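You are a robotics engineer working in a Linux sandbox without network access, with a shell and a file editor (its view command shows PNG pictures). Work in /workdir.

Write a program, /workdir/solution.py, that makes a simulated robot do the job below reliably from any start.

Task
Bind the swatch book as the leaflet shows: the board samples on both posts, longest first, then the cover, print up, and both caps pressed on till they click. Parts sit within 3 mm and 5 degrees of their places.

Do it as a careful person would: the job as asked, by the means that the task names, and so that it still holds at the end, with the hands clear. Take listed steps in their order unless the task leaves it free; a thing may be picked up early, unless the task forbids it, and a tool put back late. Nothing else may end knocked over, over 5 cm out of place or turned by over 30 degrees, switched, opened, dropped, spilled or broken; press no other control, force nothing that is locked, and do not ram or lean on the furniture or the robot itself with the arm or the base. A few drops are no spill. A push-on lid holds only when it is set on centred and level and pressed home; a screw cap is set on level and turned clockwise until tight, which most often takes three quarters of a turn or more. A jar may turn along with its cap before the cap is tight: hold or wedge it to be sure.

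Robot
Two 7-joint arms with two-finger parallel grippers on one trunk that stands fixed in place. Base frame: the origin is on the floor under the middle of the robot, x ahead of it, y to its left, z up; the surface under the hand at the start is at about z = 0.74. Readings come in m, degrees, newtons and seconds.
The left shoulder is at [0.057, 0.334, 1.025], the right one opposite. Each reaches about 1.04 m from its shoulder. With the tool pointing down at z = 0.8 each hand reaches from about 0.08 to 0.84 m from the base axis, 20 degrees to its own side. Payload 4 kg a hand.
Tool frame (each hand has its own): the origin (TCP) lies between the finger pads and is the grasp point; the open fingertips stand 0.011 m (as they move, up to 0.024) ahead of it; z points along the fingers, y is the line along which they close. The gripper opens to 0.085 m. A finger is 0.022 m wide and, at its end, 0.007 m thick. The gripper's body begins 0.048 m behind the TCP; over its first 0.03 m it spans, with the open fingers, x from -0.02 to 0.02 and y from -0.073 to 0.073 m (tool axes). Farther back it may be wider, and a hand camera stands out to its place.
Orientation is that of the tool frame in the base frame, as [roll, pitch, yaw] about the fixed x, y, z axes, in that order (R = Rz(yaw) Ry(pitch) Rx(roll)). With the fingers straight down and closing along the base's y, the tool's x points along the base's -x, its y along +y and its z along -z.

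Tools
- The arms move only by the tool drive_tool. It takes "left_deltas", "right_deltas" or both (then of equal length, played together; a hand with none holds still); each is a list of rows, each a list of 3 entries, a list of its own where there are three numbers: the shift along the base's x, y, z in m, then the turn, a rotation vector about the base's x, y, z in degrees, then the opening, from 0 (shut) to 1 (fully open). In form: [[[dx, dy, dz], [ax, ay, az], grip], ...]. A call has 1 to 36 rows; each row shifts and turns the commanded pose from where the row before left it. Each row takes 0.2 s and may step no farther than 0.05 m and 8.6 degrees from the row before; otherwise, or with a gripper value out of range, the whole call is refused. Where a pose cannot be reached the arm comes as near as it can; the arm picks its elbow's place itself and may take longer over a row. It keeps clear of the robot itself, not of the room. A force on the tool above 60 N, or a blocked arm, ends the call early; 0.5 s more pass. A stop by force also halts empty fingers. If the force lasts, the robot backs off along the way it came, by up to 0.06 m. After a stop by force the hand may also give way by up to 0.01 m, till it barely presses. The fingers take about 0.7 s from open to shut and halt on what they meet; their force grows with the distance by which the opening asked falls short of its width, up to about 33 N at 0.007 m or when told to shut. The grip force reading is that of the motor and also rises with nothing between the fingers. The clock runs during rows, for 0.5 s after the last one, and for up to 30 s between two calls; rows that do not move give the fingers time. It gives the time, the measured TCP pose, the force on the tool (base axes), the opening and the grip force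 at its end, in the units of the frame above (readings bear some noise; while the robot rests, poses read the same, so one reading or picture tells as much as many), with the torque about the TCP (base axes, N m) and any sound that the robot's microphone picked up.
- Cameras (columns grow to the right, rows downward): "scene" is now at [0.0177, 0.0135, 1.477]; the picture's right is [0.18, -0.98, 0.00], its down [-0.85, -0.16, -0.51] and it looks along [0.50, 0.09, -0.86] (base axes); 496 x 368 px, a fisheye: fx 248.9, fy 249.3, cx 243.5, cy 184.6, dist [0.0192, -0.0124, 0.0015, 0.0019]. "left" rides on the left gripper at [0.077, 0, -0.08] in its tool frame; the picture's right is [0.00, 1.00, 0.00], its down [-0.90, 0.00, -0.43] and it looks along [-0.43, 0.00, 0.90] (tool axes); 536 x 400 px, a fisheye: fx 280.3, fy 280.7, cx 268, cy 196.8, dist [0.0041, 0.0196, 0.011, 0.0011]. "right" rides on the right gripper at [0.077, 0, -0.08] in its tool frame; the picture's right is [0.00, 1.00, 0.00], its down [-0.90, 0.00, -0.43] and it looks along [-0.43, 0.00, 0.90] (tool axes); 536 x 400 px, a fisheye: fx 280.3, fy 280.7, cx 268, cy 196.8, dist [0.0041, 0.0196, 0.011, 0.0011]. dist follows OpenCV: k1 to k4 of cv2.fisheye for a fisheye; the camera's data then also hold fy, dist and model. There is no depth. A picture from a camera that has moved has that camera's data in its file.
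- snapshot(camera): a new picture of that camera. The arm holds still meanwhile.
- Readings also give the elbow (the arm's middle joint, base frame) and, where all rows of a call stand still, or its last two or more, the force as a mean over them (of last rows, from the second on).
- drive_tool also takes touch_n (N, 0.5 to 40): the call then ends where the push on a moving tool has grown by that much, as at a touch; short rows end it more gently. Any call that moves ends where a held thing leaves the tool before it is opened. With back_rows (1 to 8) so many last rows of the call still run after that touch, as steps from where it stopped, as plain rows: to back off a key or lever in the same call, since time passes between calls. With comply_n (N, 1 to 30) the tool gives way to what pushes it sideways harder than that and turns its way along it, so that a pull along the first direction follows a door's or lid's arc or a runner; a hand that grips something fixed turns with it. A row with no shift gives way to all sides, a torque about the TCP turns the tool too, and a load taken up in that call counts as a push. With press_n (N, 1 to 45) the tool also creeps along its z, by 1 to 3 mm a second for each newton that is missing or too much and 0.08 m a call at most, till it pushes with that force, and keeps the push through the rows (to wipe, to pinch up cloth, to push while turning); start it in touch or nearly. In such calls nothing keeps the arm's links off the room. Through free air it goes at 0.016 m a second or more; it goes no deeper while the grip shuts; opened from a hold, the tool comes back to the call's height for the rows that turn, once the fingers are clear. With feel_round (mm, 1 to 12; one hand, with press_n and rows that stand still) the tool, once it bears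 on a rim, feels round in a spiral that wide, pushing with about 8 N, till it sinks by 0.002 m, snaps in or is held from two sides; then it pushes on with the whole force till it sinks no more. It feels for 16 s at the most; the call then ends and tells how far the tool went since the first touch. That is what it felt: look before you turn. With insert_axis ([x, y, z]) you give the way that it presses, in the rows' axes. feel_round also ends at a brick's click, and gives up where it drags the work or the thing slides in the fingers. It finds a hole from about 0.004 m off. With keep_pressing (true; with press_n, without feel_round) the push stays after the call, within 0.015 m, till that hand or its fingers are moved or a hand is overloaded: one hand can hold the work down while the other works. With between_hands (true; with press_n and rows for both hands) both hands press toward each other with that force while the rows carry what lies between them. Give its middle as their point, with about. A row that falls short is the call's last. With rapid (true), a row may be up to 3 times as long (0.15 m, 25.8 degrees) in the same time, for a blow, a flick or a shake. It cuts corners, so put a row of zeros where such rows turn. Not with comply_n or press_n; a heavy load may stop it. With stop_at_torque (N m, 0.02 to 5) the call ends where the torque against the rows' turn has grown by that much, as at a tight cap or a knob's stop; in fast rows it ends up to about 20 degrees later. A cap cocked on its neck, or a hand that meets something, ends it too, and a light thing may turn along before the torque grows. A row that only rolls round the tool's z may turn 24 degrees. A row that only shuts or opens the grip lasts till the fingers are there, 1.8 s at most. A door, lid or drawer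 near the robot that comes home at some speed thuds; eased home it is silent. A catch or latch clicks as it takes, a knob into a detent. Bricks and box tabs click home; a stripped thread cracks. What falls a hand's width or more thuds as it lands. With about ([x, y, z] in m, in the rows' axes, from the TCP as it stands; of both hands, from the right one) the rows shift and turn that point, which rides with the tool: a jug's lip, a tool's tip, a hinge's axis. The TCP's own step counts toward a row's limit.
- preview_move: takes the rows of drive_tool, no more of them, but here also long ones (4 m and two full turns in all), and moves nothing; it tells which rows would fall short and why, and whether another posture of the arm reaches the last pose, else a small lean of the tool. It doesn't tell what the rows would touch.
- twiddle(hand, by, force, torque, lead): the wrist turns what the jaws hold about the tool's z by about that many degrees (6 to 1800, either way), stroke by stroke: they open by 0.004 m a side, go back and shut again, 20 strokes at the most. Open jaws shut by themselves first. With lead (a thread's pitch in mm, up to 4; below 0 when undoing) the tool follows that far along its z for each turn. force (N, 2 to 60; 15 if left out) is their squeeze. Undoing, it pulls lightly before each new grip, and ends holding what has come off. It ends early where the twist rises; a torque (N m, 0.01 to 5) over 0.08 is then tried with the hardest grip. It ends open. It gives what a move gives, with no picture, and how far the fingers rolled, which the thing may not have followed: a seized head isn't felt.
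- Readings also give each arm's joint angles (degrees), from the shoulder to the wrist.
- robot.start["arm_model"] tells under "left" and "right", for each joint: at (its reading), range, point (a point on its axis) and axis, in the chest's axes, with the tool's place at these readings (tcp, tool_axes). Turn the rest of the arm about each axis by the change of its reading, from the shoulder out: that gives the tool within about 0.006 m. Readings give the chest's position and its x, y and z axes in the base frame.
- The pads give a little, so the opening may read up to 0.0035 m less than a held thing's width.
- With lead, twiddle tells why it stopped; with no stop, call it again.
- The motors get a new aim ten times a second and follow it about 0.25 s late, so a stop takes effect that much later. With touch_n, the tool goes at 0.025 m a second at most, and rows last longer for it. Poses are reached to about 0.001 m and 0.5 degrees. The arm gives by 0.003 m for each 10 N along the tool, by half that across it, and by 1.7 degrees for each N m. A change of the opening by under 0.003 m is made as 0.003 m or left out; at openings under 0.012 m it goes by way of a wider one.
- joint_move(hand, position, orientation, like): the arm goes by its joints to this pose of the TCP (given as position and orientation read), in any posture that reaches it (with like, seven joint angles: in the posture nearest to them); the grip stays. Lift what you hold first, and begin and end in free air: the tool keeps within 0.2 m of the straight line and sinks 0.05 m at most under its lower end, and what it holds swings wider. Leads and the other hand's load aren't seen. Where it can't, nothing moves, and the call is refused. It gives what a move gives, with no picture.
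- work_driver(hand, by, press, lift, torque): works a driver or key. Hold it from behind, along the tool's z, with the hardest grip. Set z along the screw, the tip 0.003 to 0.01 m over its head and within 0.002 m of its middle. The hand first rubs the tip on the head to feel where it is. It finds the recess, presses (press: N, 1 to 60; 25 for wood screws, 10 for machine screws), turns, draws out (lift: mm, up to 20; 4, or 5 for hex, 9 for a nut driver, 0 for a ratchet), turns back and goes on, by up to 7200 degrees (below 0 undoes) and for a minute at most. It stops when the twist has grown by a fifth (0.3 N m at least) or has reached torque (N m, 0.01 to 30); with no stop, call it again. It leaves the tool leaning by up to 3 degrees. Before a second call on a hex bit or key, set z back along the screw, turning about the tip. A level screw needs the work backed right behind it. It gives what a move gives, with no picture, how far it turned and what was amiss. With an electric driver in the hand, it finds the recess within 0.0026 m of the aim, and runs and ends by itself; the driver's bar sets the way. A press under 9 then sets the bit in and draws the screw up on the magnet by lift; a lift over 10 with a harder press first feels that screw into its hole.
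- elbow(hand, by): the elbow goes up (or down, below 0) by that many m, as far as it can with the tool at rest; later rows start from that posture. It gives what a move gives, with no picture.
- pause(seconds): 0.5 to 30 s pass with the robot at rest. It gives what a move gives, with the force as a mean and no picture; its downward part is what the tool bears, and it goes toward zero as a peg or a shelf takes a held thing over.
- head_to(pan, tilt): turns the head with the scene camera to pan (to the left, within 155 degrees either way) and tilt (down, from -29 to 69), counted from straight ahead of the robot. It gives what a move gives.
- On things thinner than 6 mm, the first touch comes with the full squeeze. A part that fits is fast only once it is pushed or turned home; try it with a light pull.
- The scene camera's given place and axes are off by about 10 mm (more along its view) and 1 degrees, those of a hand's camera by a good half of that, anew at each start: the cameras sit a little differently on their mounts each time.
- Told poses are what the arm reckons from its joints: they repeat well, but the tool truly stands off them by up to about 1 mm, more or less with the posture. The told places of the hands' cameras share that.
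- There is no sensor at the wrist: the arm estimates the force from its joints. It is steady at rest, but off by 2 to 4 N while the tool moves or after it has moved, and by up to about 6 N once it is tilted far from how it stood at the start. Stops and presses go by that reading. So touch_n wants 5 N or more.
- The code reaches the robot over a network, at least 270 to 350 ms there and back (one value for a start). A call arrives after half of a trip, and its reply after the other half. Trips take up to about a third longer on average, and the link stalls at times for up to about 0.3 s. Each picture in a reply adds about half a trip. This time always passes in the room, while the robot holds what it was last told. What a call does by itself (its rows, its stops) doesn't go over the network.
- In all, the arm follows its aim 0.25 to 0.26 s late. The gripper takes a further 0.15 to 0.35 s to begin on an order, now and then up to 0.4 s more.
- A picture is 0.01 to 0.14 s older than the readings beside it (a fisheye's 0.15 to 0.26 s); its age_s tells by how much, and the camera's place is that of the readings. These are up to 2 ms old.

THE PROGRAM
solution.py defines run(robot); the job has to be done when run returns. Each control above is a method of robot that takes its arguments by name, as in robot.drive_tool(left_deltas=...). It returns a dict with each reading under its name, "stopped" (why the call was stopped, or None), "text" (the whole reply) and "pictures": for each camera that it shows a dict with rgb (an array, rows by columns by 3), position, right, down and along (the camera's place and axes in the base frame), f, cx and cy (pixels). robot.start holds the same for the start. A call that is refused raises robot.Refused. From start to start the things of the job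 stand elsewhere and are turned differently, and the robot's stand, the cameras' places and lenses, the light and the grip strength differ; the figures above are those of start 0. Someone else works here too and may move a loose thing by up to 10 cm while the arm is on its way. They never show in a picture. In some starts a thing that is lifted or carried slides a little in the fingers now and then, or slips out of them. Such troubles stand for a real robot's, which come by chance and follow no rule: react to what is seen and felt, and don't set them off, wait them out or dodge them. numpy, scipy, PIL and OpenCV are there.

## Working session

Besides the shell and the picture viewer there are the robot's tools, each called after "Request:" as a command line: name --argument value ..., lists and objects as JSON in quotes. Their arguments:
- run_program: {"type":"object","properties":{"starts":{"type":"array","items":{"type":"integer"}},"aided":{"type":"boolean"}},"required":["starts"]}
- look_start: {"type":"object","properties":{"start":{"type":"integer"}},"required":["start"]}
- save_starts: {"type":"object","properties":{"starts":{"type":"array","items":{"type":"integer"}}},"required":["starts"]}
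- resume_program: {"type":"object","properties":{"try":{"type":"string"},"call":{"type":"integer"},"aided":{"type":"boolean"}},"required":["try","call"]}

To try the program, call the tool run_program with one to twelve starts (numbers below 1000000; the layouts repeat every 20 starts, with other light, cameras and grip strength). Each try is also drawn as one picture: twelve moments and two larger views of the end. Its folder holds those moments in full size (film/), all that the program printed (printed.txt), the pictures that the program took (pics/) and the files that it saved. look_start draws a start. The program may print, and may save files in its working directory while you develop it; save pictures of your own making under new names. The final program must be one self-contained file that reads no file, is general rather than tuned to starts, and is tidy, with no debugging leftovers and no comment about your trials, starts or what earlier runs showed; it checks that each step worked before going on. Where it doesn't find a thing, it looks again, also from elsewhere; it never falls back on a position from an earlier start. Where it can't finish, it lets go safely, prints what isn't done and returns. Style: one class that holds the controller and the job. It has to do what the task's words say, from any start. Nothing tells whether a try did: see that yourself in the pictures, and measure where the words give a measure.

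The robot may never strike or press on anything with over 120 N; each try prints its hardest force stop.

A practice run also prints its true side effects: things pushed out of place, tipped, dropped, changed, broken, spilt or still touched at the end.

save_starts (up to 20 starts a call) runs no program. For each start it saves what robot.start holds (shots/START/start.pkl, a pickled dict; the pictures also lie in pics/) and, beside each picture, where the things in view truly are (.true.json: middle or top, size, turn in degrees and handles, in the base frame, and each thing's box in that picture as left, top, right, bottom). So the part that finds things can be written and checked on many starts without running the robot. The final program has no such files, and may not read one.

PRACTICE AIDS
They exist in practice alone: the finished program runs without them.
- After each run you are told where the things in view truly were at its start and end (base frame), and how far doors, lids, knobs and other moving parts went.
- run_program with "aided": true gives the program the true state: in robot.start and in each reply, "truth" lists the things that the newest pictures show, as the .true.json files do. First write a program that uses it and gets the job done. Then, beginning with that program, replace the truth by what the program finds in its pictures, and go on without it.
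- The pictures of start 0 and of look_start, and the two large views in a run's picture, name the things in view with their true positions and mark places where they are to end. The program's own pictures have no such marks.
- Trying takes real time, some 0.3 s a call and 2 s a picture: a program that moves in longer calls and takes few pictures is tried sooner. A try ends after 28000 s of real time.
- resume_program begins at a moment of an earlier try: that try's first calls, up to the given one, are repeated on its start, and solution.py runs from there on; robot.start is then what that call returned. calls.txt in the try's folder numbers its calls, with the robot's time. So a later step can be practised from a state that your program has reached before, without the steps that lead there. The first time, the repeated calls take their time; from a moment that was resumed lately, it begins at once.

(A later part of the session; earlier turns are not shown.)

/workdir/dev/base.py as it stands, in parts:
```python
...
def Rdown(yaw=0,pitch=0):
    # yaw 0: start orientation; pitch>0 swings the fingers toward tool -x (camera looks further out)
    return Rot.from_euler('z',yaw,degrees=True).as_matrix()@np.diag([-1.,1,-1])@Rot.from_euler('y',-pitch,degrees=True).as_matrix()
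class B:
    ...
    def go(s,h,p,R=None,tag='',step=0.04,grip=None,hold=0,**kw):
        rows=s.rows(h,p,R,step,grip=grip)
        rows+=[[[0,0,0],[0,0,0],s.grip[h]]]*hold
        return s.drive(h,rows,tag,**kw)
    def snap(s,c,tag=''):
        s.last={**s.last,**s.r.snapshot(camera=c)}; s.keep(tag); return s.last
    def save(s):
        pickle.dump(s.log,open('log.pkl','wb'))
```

```bash
cd /workdir; ls -R runs/002_start0 | head -40; cat runs/002_start0/printed.txt | head -70; cat runs/002_start0/calls.txt | cut -c1-200; python3 -c "
import pickle
L=pickle.load(open('runs/002_start0/log.pkl','rb'))
for t,l in L: print(t,l['right_joint angles'],l['right_elbow'],[ (k,v) for k,v in l.items() if 'allow' in k])
print(L[7][1]['text'])
"
```

```text
runs/002_start0:
calls.txt
film
film.png
log.pkl
pics
printed.txt
solution.py

runs/002_start0/film:
00_0s.png
01_0s.png
02_6s.png
03_6s.png
04_13s.png
05_13s.png
06_19s.png
07_19s.png
08_25s.png
09_25s.png
10_27s.png
11_27s.png

runs/002_start0/pics:
000_left.json
000_left.png
000_right.json
000_right.png
000_scene.json
000_scene.png
003_right.json
003_right.png
['Refused', '_answer', '_n', 'start']
0 park 1.7 [0.4196, 0.4496, 1.0405] [-179.7, 0.2, -179.9] F [-1.7, 2.0, -0.3] gap 0.0851 0.1 None []
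time: 1.7
left_position: [0.4196, 0.4496, 1.0405]
left_orientation: [-179.7, 0.2, -179.9]
left_wrist_force: [-1.7, 2.0, -0.3]
left_wrist_torque: [-0.21, -0.31, 0.09]
left_finger_gap: 0.0851
left_gripper_force: 0.1
left_joint angles: [-71.5, 33.0, -84.9, 94.3, 32.9, 83.3, 163.4]
left_elbow: [0.1199, 0.546, 1.381]
right_position: [0.5263, -0.1347, 1.009]
right_orientation: [-179.9, 0.0, -179.9]
right_wrist_force: [0.4, -0.1, 0.0]
right_wrist_torque: [0.01, 0.11, -0.01]
right_finger_gap: 0.0851
right_gripper_force: 0.1
right_joint angles: [2.4, 32.9, -35.8, 74.6, 19.1, 78.4, 142.4]
right_elbow: [0.2859, -0.3271, 1.38]
left joints allow a turn about the tool's z of: [40.0, -360.0]
chest position: [0.0001, -0.0001, 1.025]
chest axes: [[1.0, 0.0001, 0.0], [-0.0001, 1.0, 0.0001], [0.0, -0.0001, 1.0]]
head pan, tilt: [10.4, 59.4]
dict_keys(['stopped', 'text', 'time', 'left_position', 'left_orientation', 'left_wrist_force', 'left_wrist_torque', 'left_finger_gap', 'left_gripper_force', 'left_joint angles', 'left_elbow', 'right_position', 'right_orientation', 'right_wrist_force', 'right_wrist_torque', 'right_finger_gap', 'right_gripper_force', 'right_joint angles', 'right_elbow', "left joints allow a turn about the tool's z of", 'chest position', 'chest axes', 'head pan, tilt', 'truth', 'pictures'])
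1 leaflet 3.9 [0.5991, 0.0001, 0.97] [180.0, 39.9, 180.0] F [1.8, 3.0, 1.4] gap 0.0851 0.0 None []
taken
dict_keys(['stopped', 'text', 'time', 'left_position', 'left_orientation', 'left_wrist_force', 'left_wrist_torque', 'left_finger_gap', 'left_gripper_force', 'left_joint angles', 'left_elbow', 'right_position', 'right_orientation', 'right_wrist_force', 'right_wrist_torque', 'right_finger_gap', 'right_gripper_force', 'right_joint angles', 'right_elbow', "right joints allow a turn about the tool's z of", 'chest position', 'chest axes', 'head pan, tilt', 'truth', 'pictures', 'taken'])
3 leaflet2 6.2 [0.6604, 0.0795, 0.9297] [-179.7, 45.1, -179.9] F [0.8, 2.5, 0.6] gap 0.0851 0.0 None []
4 leaflet3 8.3 [0.6596, -0.0805, 0.9301] [179.8, 45.0, 179.7] F [1.3, 2.9, -1.0] gap 0.0851 0.0 None []
5 posts 11.0 [0.5496, 0.0764, 0.8705] [179.8, 0.0, -179.8] F [0.8, 1.8, 2.5] gap 0.0851 0.2 None []
6 posts2 12.8 [0.5311, 0.0755, 0.8301] [179.9, 20.0, 179.8] F [0.6, 2.3, 1.3] gap 0.0851 0.0 None []
7 posts3 16.4 [0.5438, 0.0758, 0.8377] [-177.8, 3.5, -106.4] F [1.3, 1.2, 1.4] gap 0.0851 0.1 None []
8 cap 17.4 [0.5377, 0.0613, 0.8331] [-177.5, 3.1, -104.8] F [0.8, 0.9, -0.6] gap 0.0851 0.1 None []
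9 cover 19.4 [0.3865, 0.0298, 0.7997] [179.8, -0.1, -90.0] F [0.4, 1.9, 1.2] gap 0.0851 0.2 None []
10 gold 21.9 [0.4476, -0.1266, 0.8111] [179.7, -0.2, -90.0] F [0.7, 2.0, 0.7] gap 0.0851 0.1 None []
11 gold 23.5 [0.4478, -0.1272, 0.8113] [179.8, -0.2, -90.0] F [0.4, 2.1, 0.6] gap 0.0512 0.1 None []
12 gold 25.1 [0.4481, -0.1287, 0.8112] [179.8, -0.2, -90.0] F [0.5, 2.0, 0.6] gap 0.0173 0.2 None []
13 gold 26.6 [0.4483, -0.1297, 0.8112] [179.8, -0.2, -90.0] F [0.8, 1.9, 1.0] gap 0.0 24.5 None []
right hand would fall short: row 12, 13 (row 12: joint 7 at its end (1 is at the shoulder); short by 0.016 m and 0.0 degrees; another posture of the arm reaches the last pose)
1 1.7 s drive_tool
2 3.9 s drive_tool
3 4.2 s snapshot
4 6.2 s drive_tool
5 8.3 s drive_tool
6 11.0 s drive_tool
7 12.8 s drive_tool
8 16.4 s drive_tool
9 17.4 s drive_tool
10 19.4 s drive_tool
11 21.9 s drive_tool
12 23.5 s drive_tool
13 25.1 s drive_tool
14 26.6 s drive_tool
15 26.9 s preview_move
park [2.4, 32.9, -35.8, 74.6, 19.1, 78.4, 142.4] [0.2859, -0.3271, 1.38] [("left joints allow a turn about the tool's z of", [40.0, -360.0])]
leaflet [39.1, 31.2, -7.3, 93.6, 55.4, 38.0, 95.6] [0.2321, -0.1971, 1.3851] [("right joints allow a turn about the tool's z of", [360.0, -90.0])]
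leaf [39.1, 31.2, -7.3, 93.6, 55.4, 38.0, 95.6] [0.2321, -0.1971, 1.3851] [("right joints allow a turn about the tool's z of", [360.0, -90.0])]
leaflet2 [45.3, 45.3, -3.3, 78.2, 60.9, 39.4, 89.6] [0.2741, -0.122, 1.321] [("right joints allow a turn about the tool's z of", [350.0, -90.0])]
leaflet3 [37.1, 33.9, 6.0, 101.7, 76.1, 20.1, 78.4] [0.2511, -0.192, 1.3741] [("right joints allow a turn about the tool's z of", [360.0, -100.0])]
posts [27.4, 57.0, -32.1, 54.0, 27.4, 75.1, 126.3] [0.3741, -0.1741, 1.257] [("right joints allow a turn about the tool's z of", [340.0, -60.0])]
posts2 [36.6, 47.8, -20.1, 82.7, 43.5, 45.9, 101.5] [0.312, -0.15, 1.309] [("right joints allow a turn about the tool's z of", [350.0, -80.0])]
posts3 [14.0, 82.6, -97.6, 63.8, 89.2, 96.8, 175.4] [0.4669, -0.241, 1.0851] [("right joints allow a turn about the tool's z of", [350.0, 0.0])]
cap [12.7, 86.3, -103.9, 67.9, 94.6, 101.5, 175.0] [0.472, -0.2509, 1.0581] [("right joints allow a turn about the tool's z of", [350.0, 0.0])]
cover [10.6, 87.8, -100.5, 95.3, 86.6, 100.3, 163.5] [0.4749, -0.2651, 1.0471] [("right joints allow a turn about the tool's z of", [360.0, -10.0])]
gold [-7.8, 98.2, -116.2, 104.7, 91.4, 117.5, 175.2] [0.471, -0.4011, 0.9709] [("right joints allow a turn about the tool's z of", [350.0, 0.0])]
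gold [-7.9, 98.1, -116.2, 104.8, 91.3, 117.4, 175.3] [0.471, -0.402, 0.9711] [("right joints allow a turn about the tool's z of", [350.0, 0.0])]
gold [-8.1, 98.1, -116.2, 104.9, 91.3, 117.4, 175.4] [0.4707, -0.4029, 0.9708] [("right joints allow a turn about the tool's z of", [350.0, 0.0])]
gold [-8.3, 98.1, -116.2, 104.9, 91.3, 117.4, 175.4] [0.4711, -0.404, 0.9711] [("right joints allow a turn about the tool's z of", [350.0, 0.0])]
time: 16.4
left_position: [0.4199, 0.4495, 1.0403]
left_orientation: [-180.0, 0.1, -179.9]
left_wrist_force: [0.2, 2.5, 0.1]
left_wrist_torque: [-0.36, 0.04, 0.09]
left_finger_gap: 0.0851
left_gripper_force: 0.2
left_joint angles: [-71.1, 32.9, -84.6, 94.2, 32.9, 83.4, 163.3]
left_elbow: [0.1221, 0.5451, 1.3821]
right_position: [0.5438, 0.0758, 0.8377]
right_orientation: [-177.8, 3.5, -106.4]
right_wrist_force: [1.3, 1.2, 1.4]
right_wrist_torque: [-0.2, 0.42, 0.02]
right_finger_gap: 0.0851
right_gripper_force: 0.1
right_joint angles: [14.0, 82.6, -97.6, 63.8, 89.2, 96.8, 175.4]
right_elbow: [0.4669, -0.241, 1.0851]
right hand out of reach, approached as far as the arm can: row 11 (row 11: joint 7 at its end (1 is at the shoulder); short by 0.001 m and 7.0 degrees)
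right joints allow a turn about the tool's z of: [350.0, 0.0]
chest position: [0.0001, 0.0, 1.025]
chest axes: [[1.0, 0.0, 0.0], [0.0, 1.0, 0.0], [0.0, 0.0, 1.0]]
head pan, tilt: [10.4, 59.4]
```

View /workdir/runs/002_start0/film.png

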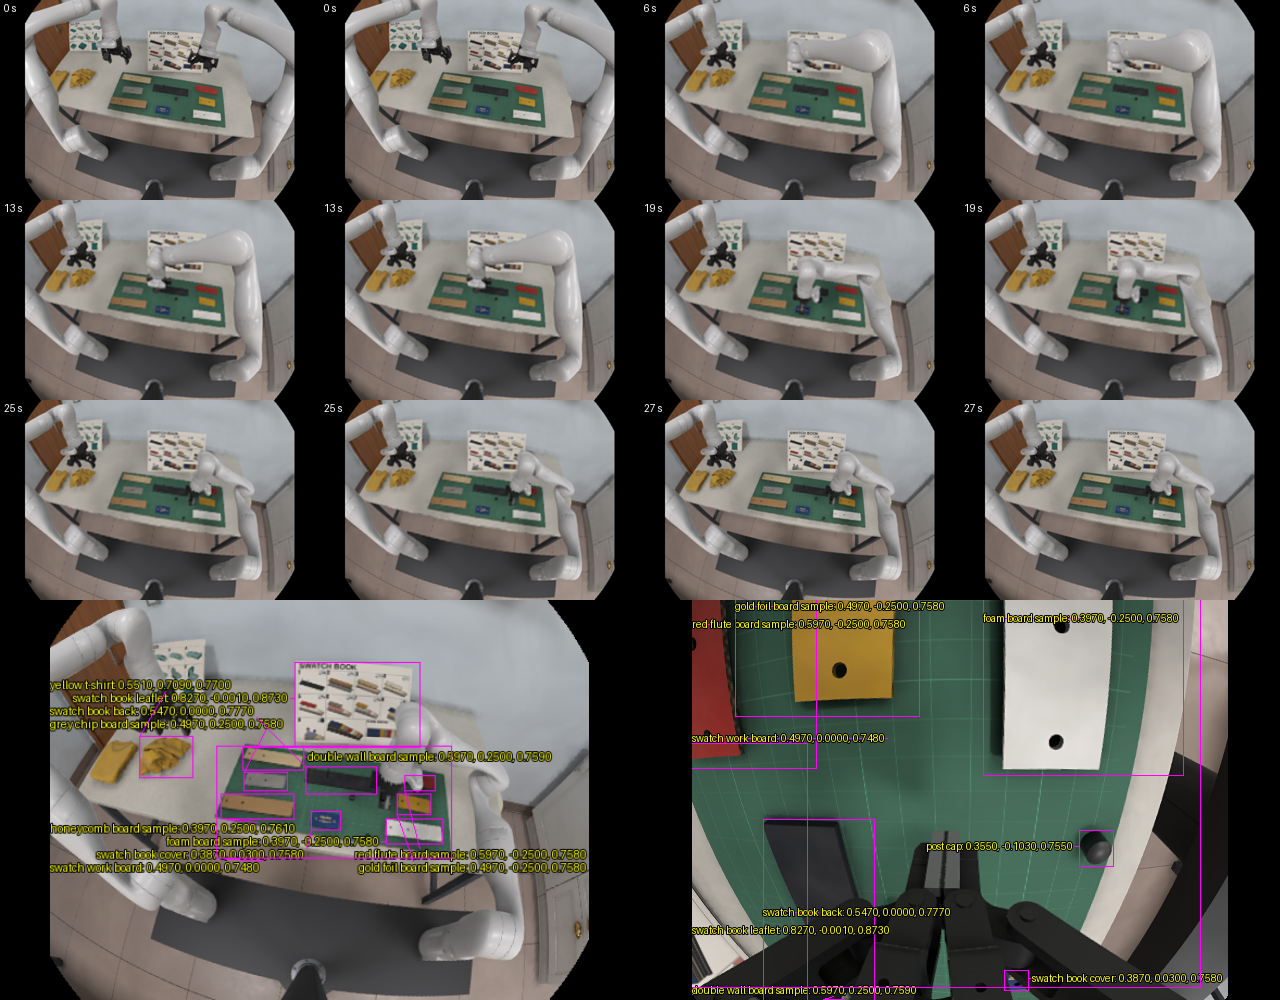

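```bash
cd /workdir; cat > dev/e1.py <<'E'
def run(robot):
    b=B(robot)
    def gs(h,p,R,tag,grip=None,hold=1):
        b.go(h,p,R,tag,hold=hold,grip=grip); b.snap(h,tag)
    try:
        h='right'
        b.go('left',[0.42,0.45,1.04],None,'park')
        gs(h,[0.60,-0.0,0.97],Rdown(0,40),'leaflet')
        gs(h,[0.70,0.08,0.92],Rdown(0,45),'leaflet2')
        gs(h,[0.70,-0.08,0.92],Rdown(0,45),'leaflet3')
        gs(h,[0.67,0.0,0.85],Rdown(0,35),'leaflet4')
        gs(h,[0.55,0.076,0.87],Rdown(0,0),'posts')
        gs(h,[0.55,0.076,0.835],Rdown(0,0),'posts')
        gs(h,[0.53,0.076,0.83],Rdown(0,20),'posts2')
        gs(h,[0.547,0.076,0.84],Rdown(-90,0),'posts3')
        gs(h,[0.547,0.076,0.80],Rdown(-90,0),'posts4')
        gs(h,[0.547,0.076,0.84],Rdown(-90,0),'posts3')
        gs(h,[0.484,-0.043,0.80],Rdown(-90,0),'cap')
        gs(h,[0.387,0.03,0.79],Rdown(-90,0),'cover')
        gs(h,[0.497,-0.238,0.82],Rdown(-90,0),'gold')
        gs(h,[0.497,-0.238,0.79],Rdown(-90,0),'gold',grip=0.6,hold=3)
        gs(h,[0.497,-0.238,0.82],Rdown(-90,0),'gold',grip=0.2,hold=3)
        gs(h,[0.497,-0.238,0.82],Rdown(-90,0),'gold',grip=0.,hold=3)
        gs(h,[0.42,-0.238,0.80],Rdown(0,40),'side',grip=1.,hold=3)
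        gs(h,[0.30,-0.2,0.79],Rdown(0,40),'side',grip=1.,hold=3)
    finally:
        b.save()
E
cat dev/base.py dev/e1.py > solution.py
```

```text
(no output)
```

Request:
run_program --starts '[0]' --aided true

```text
start 0: the program ran to its end; ended at 47 s after 37 calls; force stops 0; side effects: none; picture: runs/003_start0/film.png
truly, at the start (base frame, m): honeycomb board sample middle [0.397, 0.25, 0.761], turned -88.0 degrees; double wall board sample middle [0.597, 0.25, 0.759], turned -92.0 degrees; foam board sample middle [0.397, -0.25, 0.758], turned -89.0 degrees; red flute board sample middle [0.597, -0.25, 0.758], turned -91.0 degrees; grey chip board sample middle [0.497, 0.25, 0.758], turned -87.0 degrees; gold foil board sample middle [0.497, -0.25, 0.758], turned -93.0 degrees; swatch book cover middle [0.387, 0.03, 0.758], turned -90.0 degrees; post cap middle [0.484, -0.043, 0.755], turned -152.0 degrees; post cap middle [0.355, -0.103, 0.755], turned -170.0 degrees; swatch book back middle [0.547, 0.0, 0.777], turned -90.0 degrees; swatch work board middle [0.497, 0.0, 0.748], turned -90.0 degrees; swatch book leaflet middle [0.827, -0.001, 0.873], turned -81.0 degrees
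truly, at the end (base frame, m): honeycomb board sample middle [0.397, 0.25, 0.761], turned -88.0 degrees; double wall board sample middle [0.597, 0.25, 0.759], turned -92.0 degrees; foam board sample middle [0.397, -0.25, 0.758], turned -89.0 degrees; red flute board sample middle [0.597, -0.25, 0.758], turned -91.0 degrees; grey chip board sample middle [0.497, 0.25, 0.758], turned -87.0 degrees; gold foil board sample middle [0.497, -0.25, 0.758], turned -93.0 degrees; swatch book cover middle [0.387, 0.03, 0.758], turned -90.0 degrees; post cap middle [0.484, -0.043, 0.755], turned -152.0 degrees; post cap middle [0.355, -0.103, 0.755], turned -170.0 degrees; swatch work board middle [0.497, 0.0, 0.748], turned -90.0 degrees; swatch book back middle [0.547, 0.0, 0.777], turned -90.0 degrees; yellow t-shirt middle [0.551, 0.709, 0.77], its own corners (two of the hem, then the upper outer ends) [[0.521, 0.697, 0.751], [0.546, 0.692, 0.741], [0.611, 0.624, 0.741], [0.527, 0.81, 0.742]], the middle of its top edge [0.597, 0.727, 0.742], 22% lying open; swatch book leaflet middle [0.827, -0.001, 0.873], turned -81.0 degrees
0 park 1.7 [0.4196, 0.4496, 1.0405] [-179.7, 0.2, -179.9] F [-1.7, 2.0, -0.3] gap 0.0851 0.1 None []
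1 leaflet 4.0 [0.5991, 0.0003, 0.9702] [180.0, 40.0, 180.0] F [1.9, 2.8, 1.5] gap 0.0851 0.0 None []
3 leaflet2 6.4 [0.7003, 0.0788, 0.9196] [180.0, 44.8, 179.7] F [1.2, 3.0, 0.2] gap 0.0851 0.0 None []
5 leaflet3 8.9 [0.7005, -0.0799, 0.92] [-180.0, 45.3, -179.8] F [0.6, 3.1, 1.3] gap 0.0851 0.1 None []
7 leaflet4 11.4 [0.6691, 0.0001, 0.8505] [179.8, 35.2, 179.7] F [1.6, 3.1, 2.0] gap 0.0851 0.1 None []
9 posts 13.9 [0.5508, 0.0763, 0.8699] [-179.9, -0.3, -179.8] F [0.3, 1.9, 1.4] gap 0.0851 0.0 None []
11 posts 15.6 [0.5499, 0.0756, 0.8354] [-179.9, -0.1, -179.8] F [1.4, 1.7, 1.8] gap 0.0851 0.1 None []
13 posts2 17.9 [0.5299, 0.0757, 0.8301] [179.9, 20.3, 179.8] F [0.3, 1.5, -0.5] gap 0.0851 0.1 None []
15 posts3 21.8 [0.5473, 0.0764, 0.8391] [180.0, 0.2, 89.8] F [0.2, 1.5, 0.6] gap 0.0851 0.1 None []
17 posts4 23.6 [0.5461, 0.0759, 0.8] [-179.9, -0.3, 90.4] F [-0.2, 1.2, 1.8] gap 0.0851 0.0 None []
19 posts3 25.5 [0.5473, 0.0757, 0.8402] [179.8, 0.0, 89.9] F [1.1, 0.9, 0.8] gap 0.0851 0.0 None []
21 cap 28.0 [0.4841, -0.0428, 0.8006] [179.8, 0.0, 90.0] F [0.8, 1.7, 0.9] gap 0.0851 0.0 None []
23 cover 30.5 [0.3867, 0.0296, 0.7895] [-179.8, 0.2, 89.9] F [-1.3, 2.0, 0.6] gap 0.0851 0.1 None []
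25 gold 33.7 [0.4978, -0.2377, 0.8206] [180.0, -0.1, 90.0] F [0.0, 0.4, 1.3] gap 0.0851 0.0 None []
27 gold 35.9 [0.4964, -0.2386, 0.7895] [180.0, 0.0, 90.0] F [0.1, 1.5, 1.7] gap 0.0512 0.0 None []
29 gold 38.1 [0.4974, -0.2379, 0.8196] [180.0, 0.0, 90.0] F [-0.3, 2.3, 1.4] gap 0.0173 0.2 None []
31 gold 40.6 [0.4975, -0.2382, 0.8206] [180.0, 0.0, 90.0] F [-0.3, 2.7, 1.5] gap 0.0 24.4 None []
33 side 44.5 [0.4365, -0.2376, 0.8049] [173.3, 31.5, 156.6] F [1.3, 2.7, -0.2] gap 0.0848 0.0 None []
35 side 46.2 [0.4354, -0.2371, 0.8047] [173.3, 31.5, 156.5] F [1.5, 2.1, 0.3] gap 0.0848 0.0 None []
```

```bash
cd /workdir; cat > dev/mm.py <<'E'
import sys,glob,numpy as np,cv2
from PIL import Image, ImageDraw
def mont(files,out,cols=3,scale=1,rot=False):
    ims=[]
    for f in files:
        im=Image.open(f).convert('RGB')
        if rot: im=im.rotate(180)
        im=im.resize((int(im.width*scale),int(im.height*scale)),Image.LANCZOS)
        ImageDraw.Draw(im).text((3,3),f.split('/')[-1],fill=(255,255,0))
        ims.append(im)
    w=max(i.width for i in ims);h=max(i.height for i in ims)
    rows=(len(ims)+cols-1)//cols
    M=Image.new('RGB',(w*cols,h*rows))
    for k,i in enumerate(ims): M.paste(i,((k%cols)*w,(k//cols)*h))
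    M.save(out)
if __name__=='__main__':
    out,cols,scale,rot=sys.argv[1],int(sys.argv[2]),float(sys.argv[3]),int(sys.argv[4])
    mont(sys.argv[5:],out,cols,scale,rot)
E
ls runs/003_start0/pics/*.png; P=runs/003_start0/pics; python3 dev/mm.py dev/v/a.png 2 1.6 1 $P/003_right.png $P/005_right.png $P/007_right.png $P/009_right.png; python3 -c "
import pickle
L=pickle.load(open('runs/003_start0/log.pkl','rb'))
for t,l in L[::2]: print(t,l['right_joint angles'],l['right_elbow'],[ (v) for k,v in l.items() if 'allow' in k])
print(L[33][1]['text'][-500:])
"
```

```text
runs/003_start0/pics/000_left.png
runs/003_start0/pics/000_right.png
runs/003_start0/pics/000_scene.png
runs/003_start0/pics/003_right.png
runs/003_start0/pics/006_right.png
runs/003_start0/pics/008_right.png
runs/003_start0/pics/010_right.png
runs/003_start0/pics/013_right.png
runs/003_start0/pics/015_right.png
runs/003_start0/pics/018_right.png
runs/003_start0/pics/020_right.png
runs/003_start0/pics/023_right.png
runs/003_start0/pics/025_right.png
runs/003_start0/pics/027_right.png
runs/003_start0/pics/030_right.png
runs/003_start0/pics/032_right.png
runs/003_start0/pics/035_right.png
runs/003_start0/pics/037_right.png
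runs/003_start0/pics/039_right.png
runs/003_start0/pics/042_right.png
runs/003_start0/pics/045_right.png
park [2.4, 32.9, -35.8, 74.6, 19.1, 78.4, 142.4] [0.2859, -0.3271, 1.38] [[40.0, -360.0]]
leaflet [39.2, 31.2, -7.3, 93.6, 55.5, 38.0, 95.5] [0.2321, -0.1971, 1.3851] [[360.0, -90.0]]
leaflet2 [41.7, 49.4, -4.6, 71.4, 58.8, 39.3, 95.1] [0.3019, -0.122, 1.299] [[350.0, -80.0]]
leaflet3 [33.9, 38.3, 5.2, 95.3, 72.7, 19.0, 84.3] [0.28, -0.189, 1.355] [[360.0, -90.0]]
leaflet4 [32.6, 47.4, -8.2, 84.4, 57.4, 31.4, 97.2] [0.324, -0.1678, 1.31] [[360.0, -80.0]]
posts [27.6, 57.4, -32.0, 53.0, 27.3, 75.9, 126.8] [0.375, -0.172, 1.2541] [[340.0, -60.0]]
posts [27.3, 59.2, -31.4, 56.1, 28.1, 71.3, 125.7] [0.3819, -0.17, 1.2431] [[340.0, -60.0]]
posts2 [37.1, 47.5, -19.5, 83.0, 43.4, 45.5, 101.3] [0.31, -0.148, 1.31] [[350.0, -80.0]]
posts3 [35.1, 55.6, -11.3, 57.0, 10.2, 68.5, 44.4] [0.346, -0.1352, 1.2641] [[250.0, -150.0]]
posts4 [34.7, 57.8, -11.5, 59.9, 10.5, 63.1, 44.8] [0.355, -0.1319, 1.25] [[250.0, -150.0]]
posts3 [35.0, 55.2, -11.5, 57.5, 10.4, 68.0, 44.5] [0.3461, -0.1372, 1.2661] [[250.0, -150.0]]
cap [27.6, 44.0, -10.5, 91.2, 10.4, 45.7, 47.4] [0.3209, -0.1999, 1.3279] [[280.0, -170.0]]
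cover [41.4, 42.8, -9.8, 96.8, 10.0, 41.6, 33.8] [0.277, -0.146, 1.3341] [[270.0, -180.0]]
gold [2.1, 36.3, -14.1, 103.7, 12.4, 41.5, 67.1] [0.3078, -0.3259, 1.3651] [[310.0, -150.0]]
gold [3.6, 39.4, -11.9, 105.3, 12.6, 36.6, 67.0] [0.326, -0.319, 1.351] [[310.0, -150.0]]
gold [2.8, 36.2, -13.1, 103.9, 11.6, 41.2, 67.8] [0.3079, -0.323, 1.3649] [[310.0, -150.0]]
gold [2.8, 36.2, -13.1, 103.8, 11.6, 41.3, 67.8] [0.3072, -0.3239, 1.3651] [[310.0, -150.0]]
side [72.8, 48.2, 64.5, 144.9, 49.1, -30.0, 78.5] [0.162, -0.029, 1.3011] [[360.0, -120.0]]
side [70.5, 45.2, 59.5, 145.0, 41.9, -26.6, 85.6] [0.169, -0.0481, 1.317] [[360.0, -120.0]]
]
right_finger_gap: 0.0848
right_gripper_force: 0.0
right_joint angles: [72.8, 48.2, 64.5, 144.9, 49.1, -30.0, 78.5]
right_elbow: [0.162, -0.029, 1.3011]
right hand out of reach, approached as far as the arm can: row 11 (row 11: joint 4 at its end (1 is at the shoulder); short by 0.006 m and 7.0 degrees)
right joints allow a turn about the tool's z of: [360.0, -120.0]
chest position: [0.0001, 0.0, 1.025]
chest axes: [[1.0, 0.0, 0.0], [0.0, 1.0, 0.0], [0.0, 0.0, 1.0]]
head pan, tilt: [10.4, 59.4]Traceback (most recent call last):
  File "/workdir/dev/mm.py", line 18, in <module>
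    mont(sys.argv[5:],out,cols,scale,rot)
    ~~~~^^^^^^^^^^^^^^^^^^^^^^^^^^^^^^^^^
  File "/workdir/dev/mm.py", line 6, in mont
    im=Image.open(f).convert('RGB')
       ~~~~~~~~~~^^^
    fp = builtins.open(filename, "rb")
FileNotFoundError: [Errno 2] No such file or directory: 'runs/003_start0/pics/005_right.png'
```

View /workdir/dev/v/a.png

```text
The path /workdir/dev/v/a.png does not exist. Please provide a valid path.
```

```bash
cd /workdir; P=runs/003_start0/pics; python3 dev/mm.py dev/v/a.png 2 1.6 1 $P/003_right.png $P/006_right.png $P/008_right.png $P/010_right.png;  python3 dev/mm.py dev/v/b.png 3 1.2 0 $P/0{13,15,18,20,23,27,30,35,37}_right.png
```

```text
(no output)
```

View /workdir/dev/v/a.png

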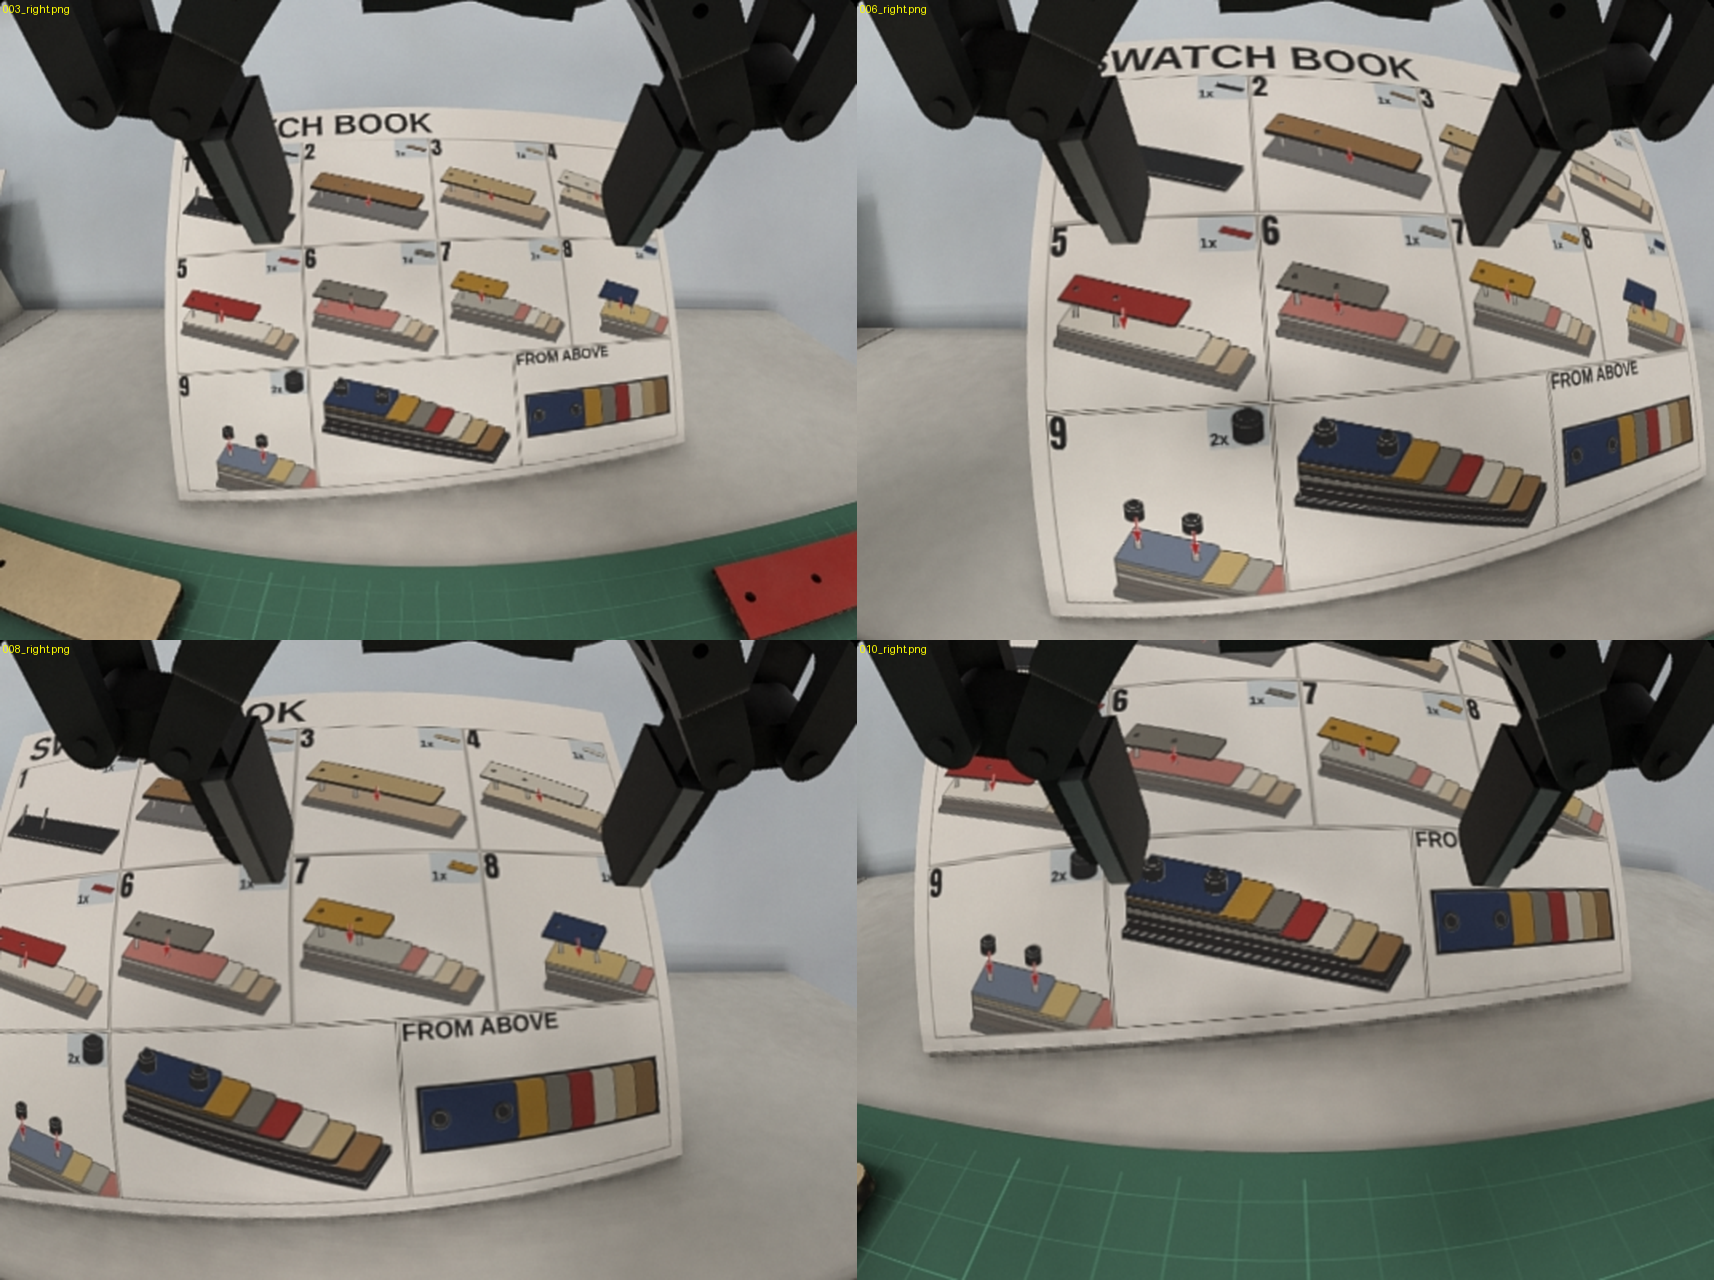

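View /workdir/dev/v/b.png

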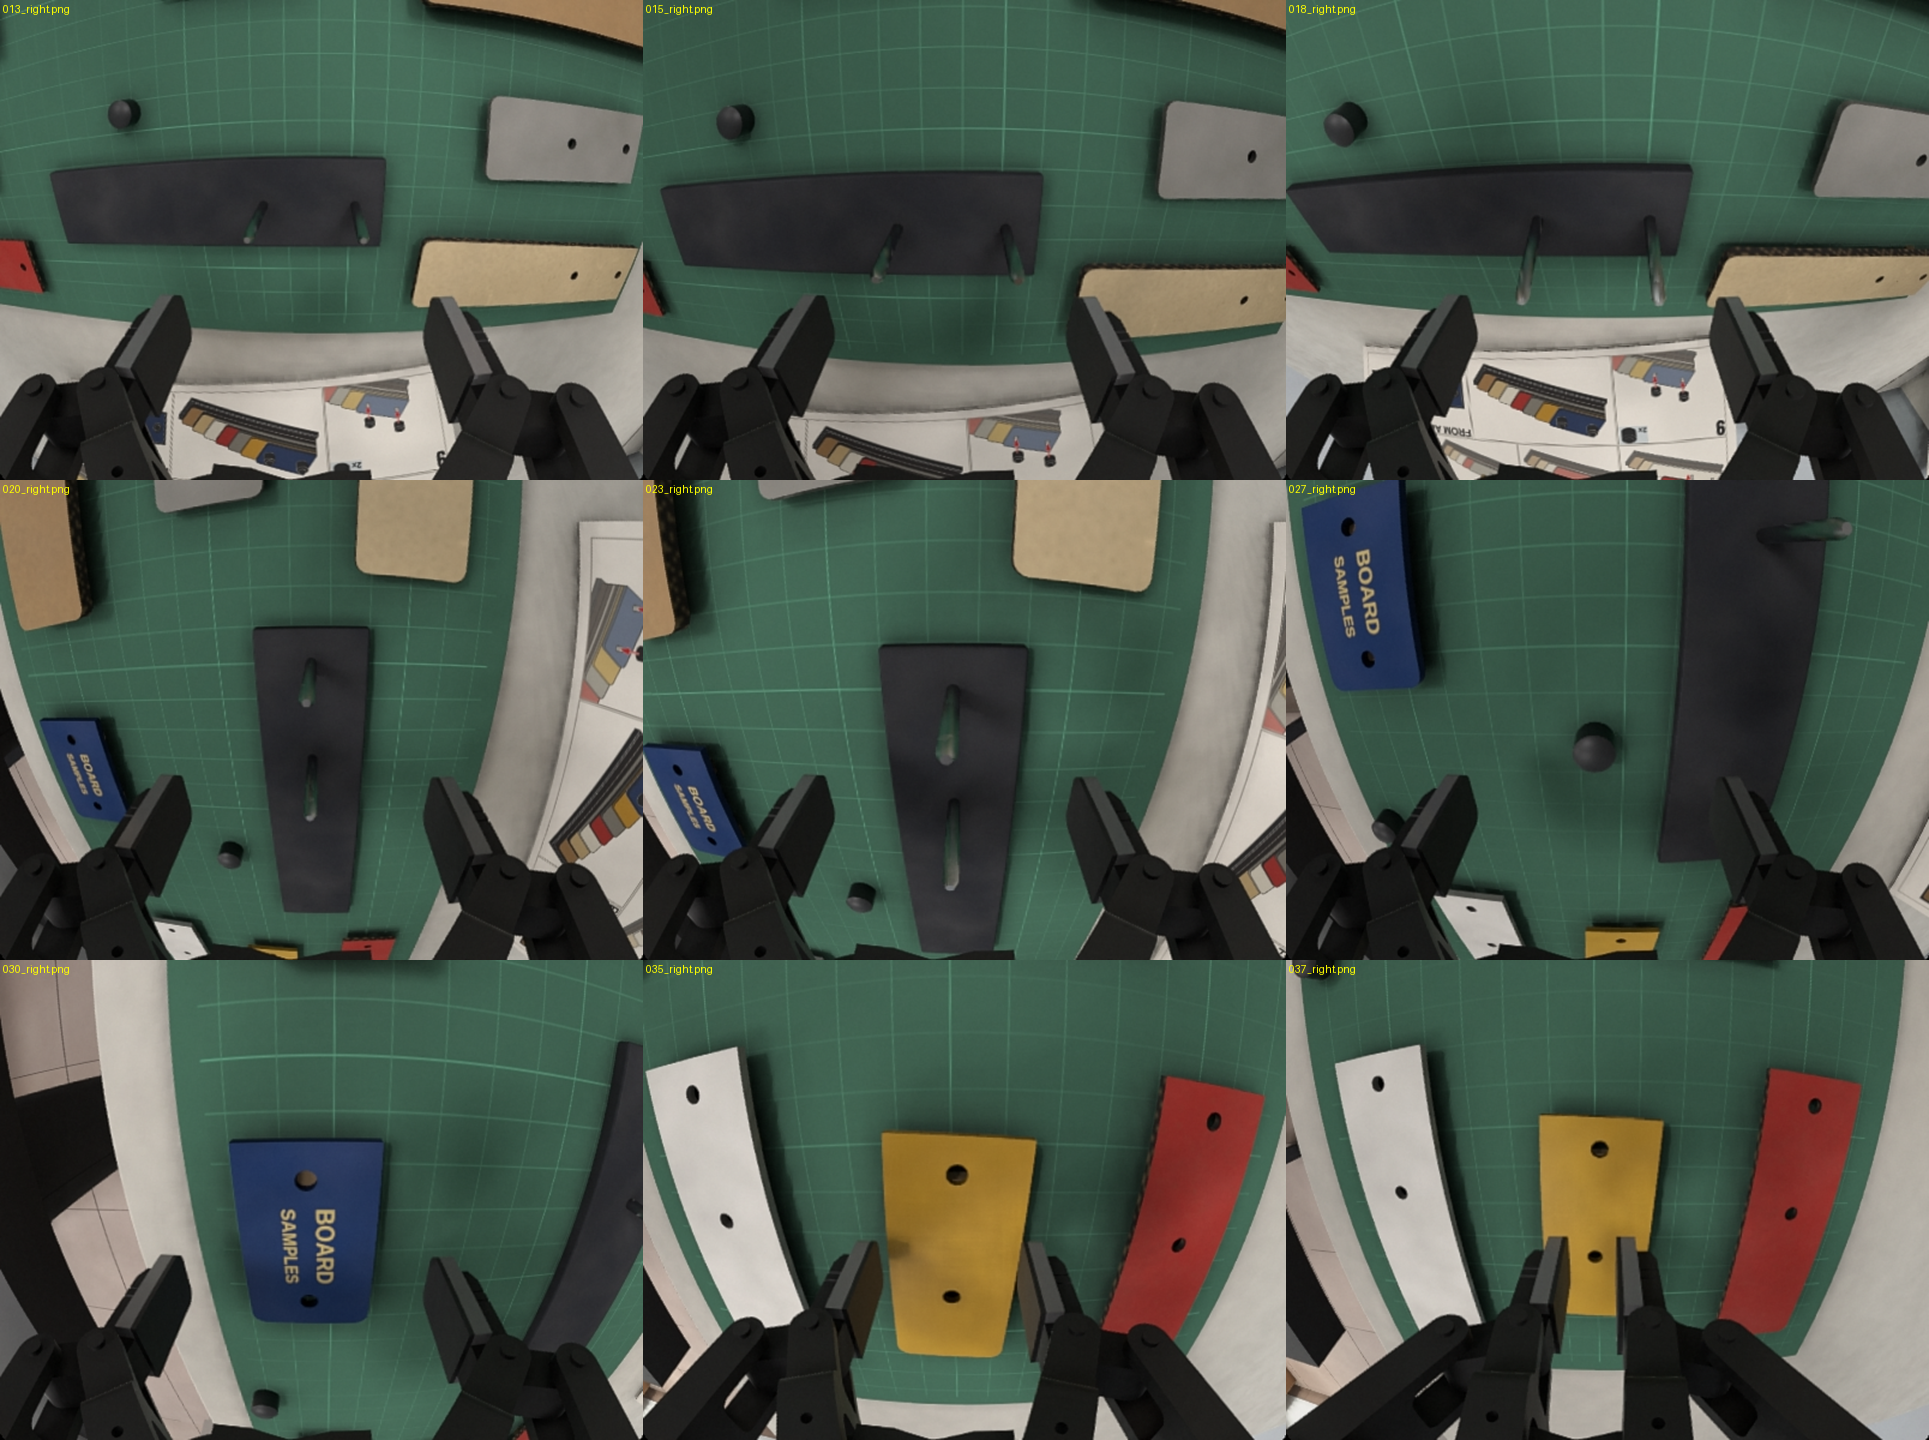

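```bash
cd /workdir; cat > dev/cam.py <<'E'
import numpy as np, cv2, pickle
from scipy.spatial.transform import Rotation as Rot
def proj(pic,P,d=np.zeros(9)):
    R=np.array([pic['right'],pic['down'],pic['along']]).T
    u,_,vt=np.linalg.svd(R);R=u@vt
    Q=(np.asarray(P,float)-pic['position'])@R-d[:3]
    Q=Q@Rot.from_rotvec(d[3:6]).as_matrix()
    r=np.hypot(Q[...,0],Q[...,1])+1e-12; th=np.arctan2(r,Q[...,2]); k=pic['dist']
    td=th*(1+k[0]*th**2+k[1]*th**4+k[2]*th**6+k[3]*th**8)
    return np.stack([pic['f']*(1+d[6])*td*Q[...,0]/r+pic['cx']+d[7],pic['fy']*(1+d[6])*td*Q[...,1]/r+pic['cy']+d[8]],-1)
def rect(pic,c,half,z,res,d=np.zeros(9)):
    xs=c[0]+np.arange(half[0],-half[0],-res); ys=c[1]+np.arange(half[1],-half[1],-res)
    X,Y=np.meshgrid(xs,ys,indexing='ij')
    uv=proj(pic,np.stack([X,Y,np.full_like(X,z)],-1),d).astype(np.float32)
    return cv2.remap(pic['rgb'],uv[...,0],uv[...,1],cv2.INTER_CUBIC)
def pics(run):
    L=pickle.load(open(f'runs/{run}/log.pkl','rb'))
    out=[];seen=set()
    for t,l in L:
        for c,p in l.get('pictures',{}).items():
            k=(c,tuple(p['position']),p['rgb'][::7,::7].sum())
            if k not in seen: seen.add(k); out.append((t,c,p,l))
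    return out
E
cat > dev/t.py <<'E'
import sys; sys.path.insert(0,'dev')
from cam import *
from PIL import Image
P=pics('003_start0')
for i,(t,c,p,l) in enumerate(P): print(i,t,p['position'],p['age_s'])
def crop(i,box,s=6,g=0.6):
    im=P[i][2]['rgb'][box[1]:box[3],box[0]:box[2]]
    im=(255*(im/255.)**g).astype(np.uint8)
    return cv2.resize(im,None,fx=s,fy=s,interpolation=cv2.INTER_CUBIC)
ims=[crop(6,(170,130,340,290),4),crop(8,(180,130,350,290+0),4),crop(8,(180,240,350,400),4),crop(10,(200,110,370,270),4),crop(11,(170,140,340,300),4),crop(17,(180,100,350,260),4)]
Image.fromarray(np.vstack([np.hstack(ims[:3]),np.hstack(ims[3:])])).save('dev/v/a.png')
E
python3 dev/t.py
```

```text
0 leaflet [ 4.888e-01 -1.000e-04  9.807e-01] 0.225
1 leaflet2 [0.5888 0.0797 0.921 ] 0.193
2 leaflet3 [ 0.5893 -0.0801  0.9202] 0.199
3 leaflet4 [0.56   0.     0.8702] 0.224
4 posts [0.4738 0.0763 0.9489] 0.222
5 posts [0.4729 0.0757 0.9142] 0.193
6 posts2 [0.4297 0.0759 0.8772] 0.201
7 posts3 [0.5468 0.1537 0.9173] 0.202
8 posts4 [0.5455 0.1525 0.8794] 0.202
9 posts3 [0.5467 0.1525 0.9187] 0.196
10 cap [0.4836 0.0344 0.8788] 0.195
11 cover [0.3872 0.1067 0.868 ] 0.204
12 gold [ 0.4974 -0.1613  0.8991] 0.217
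13 gold [ 0.4961 -0.1617  0.8683] 0.222
14 gold [ 0.4968 -0.1614  0.8984] 0.203
15 gold [ 0.4968 -0.1616  0.8993] 0.208
16 side [ 0.3346 -0.2038  0.8311] 0.203
17 side [ 0.3334 -0.2029  0.8312] 0.206
```

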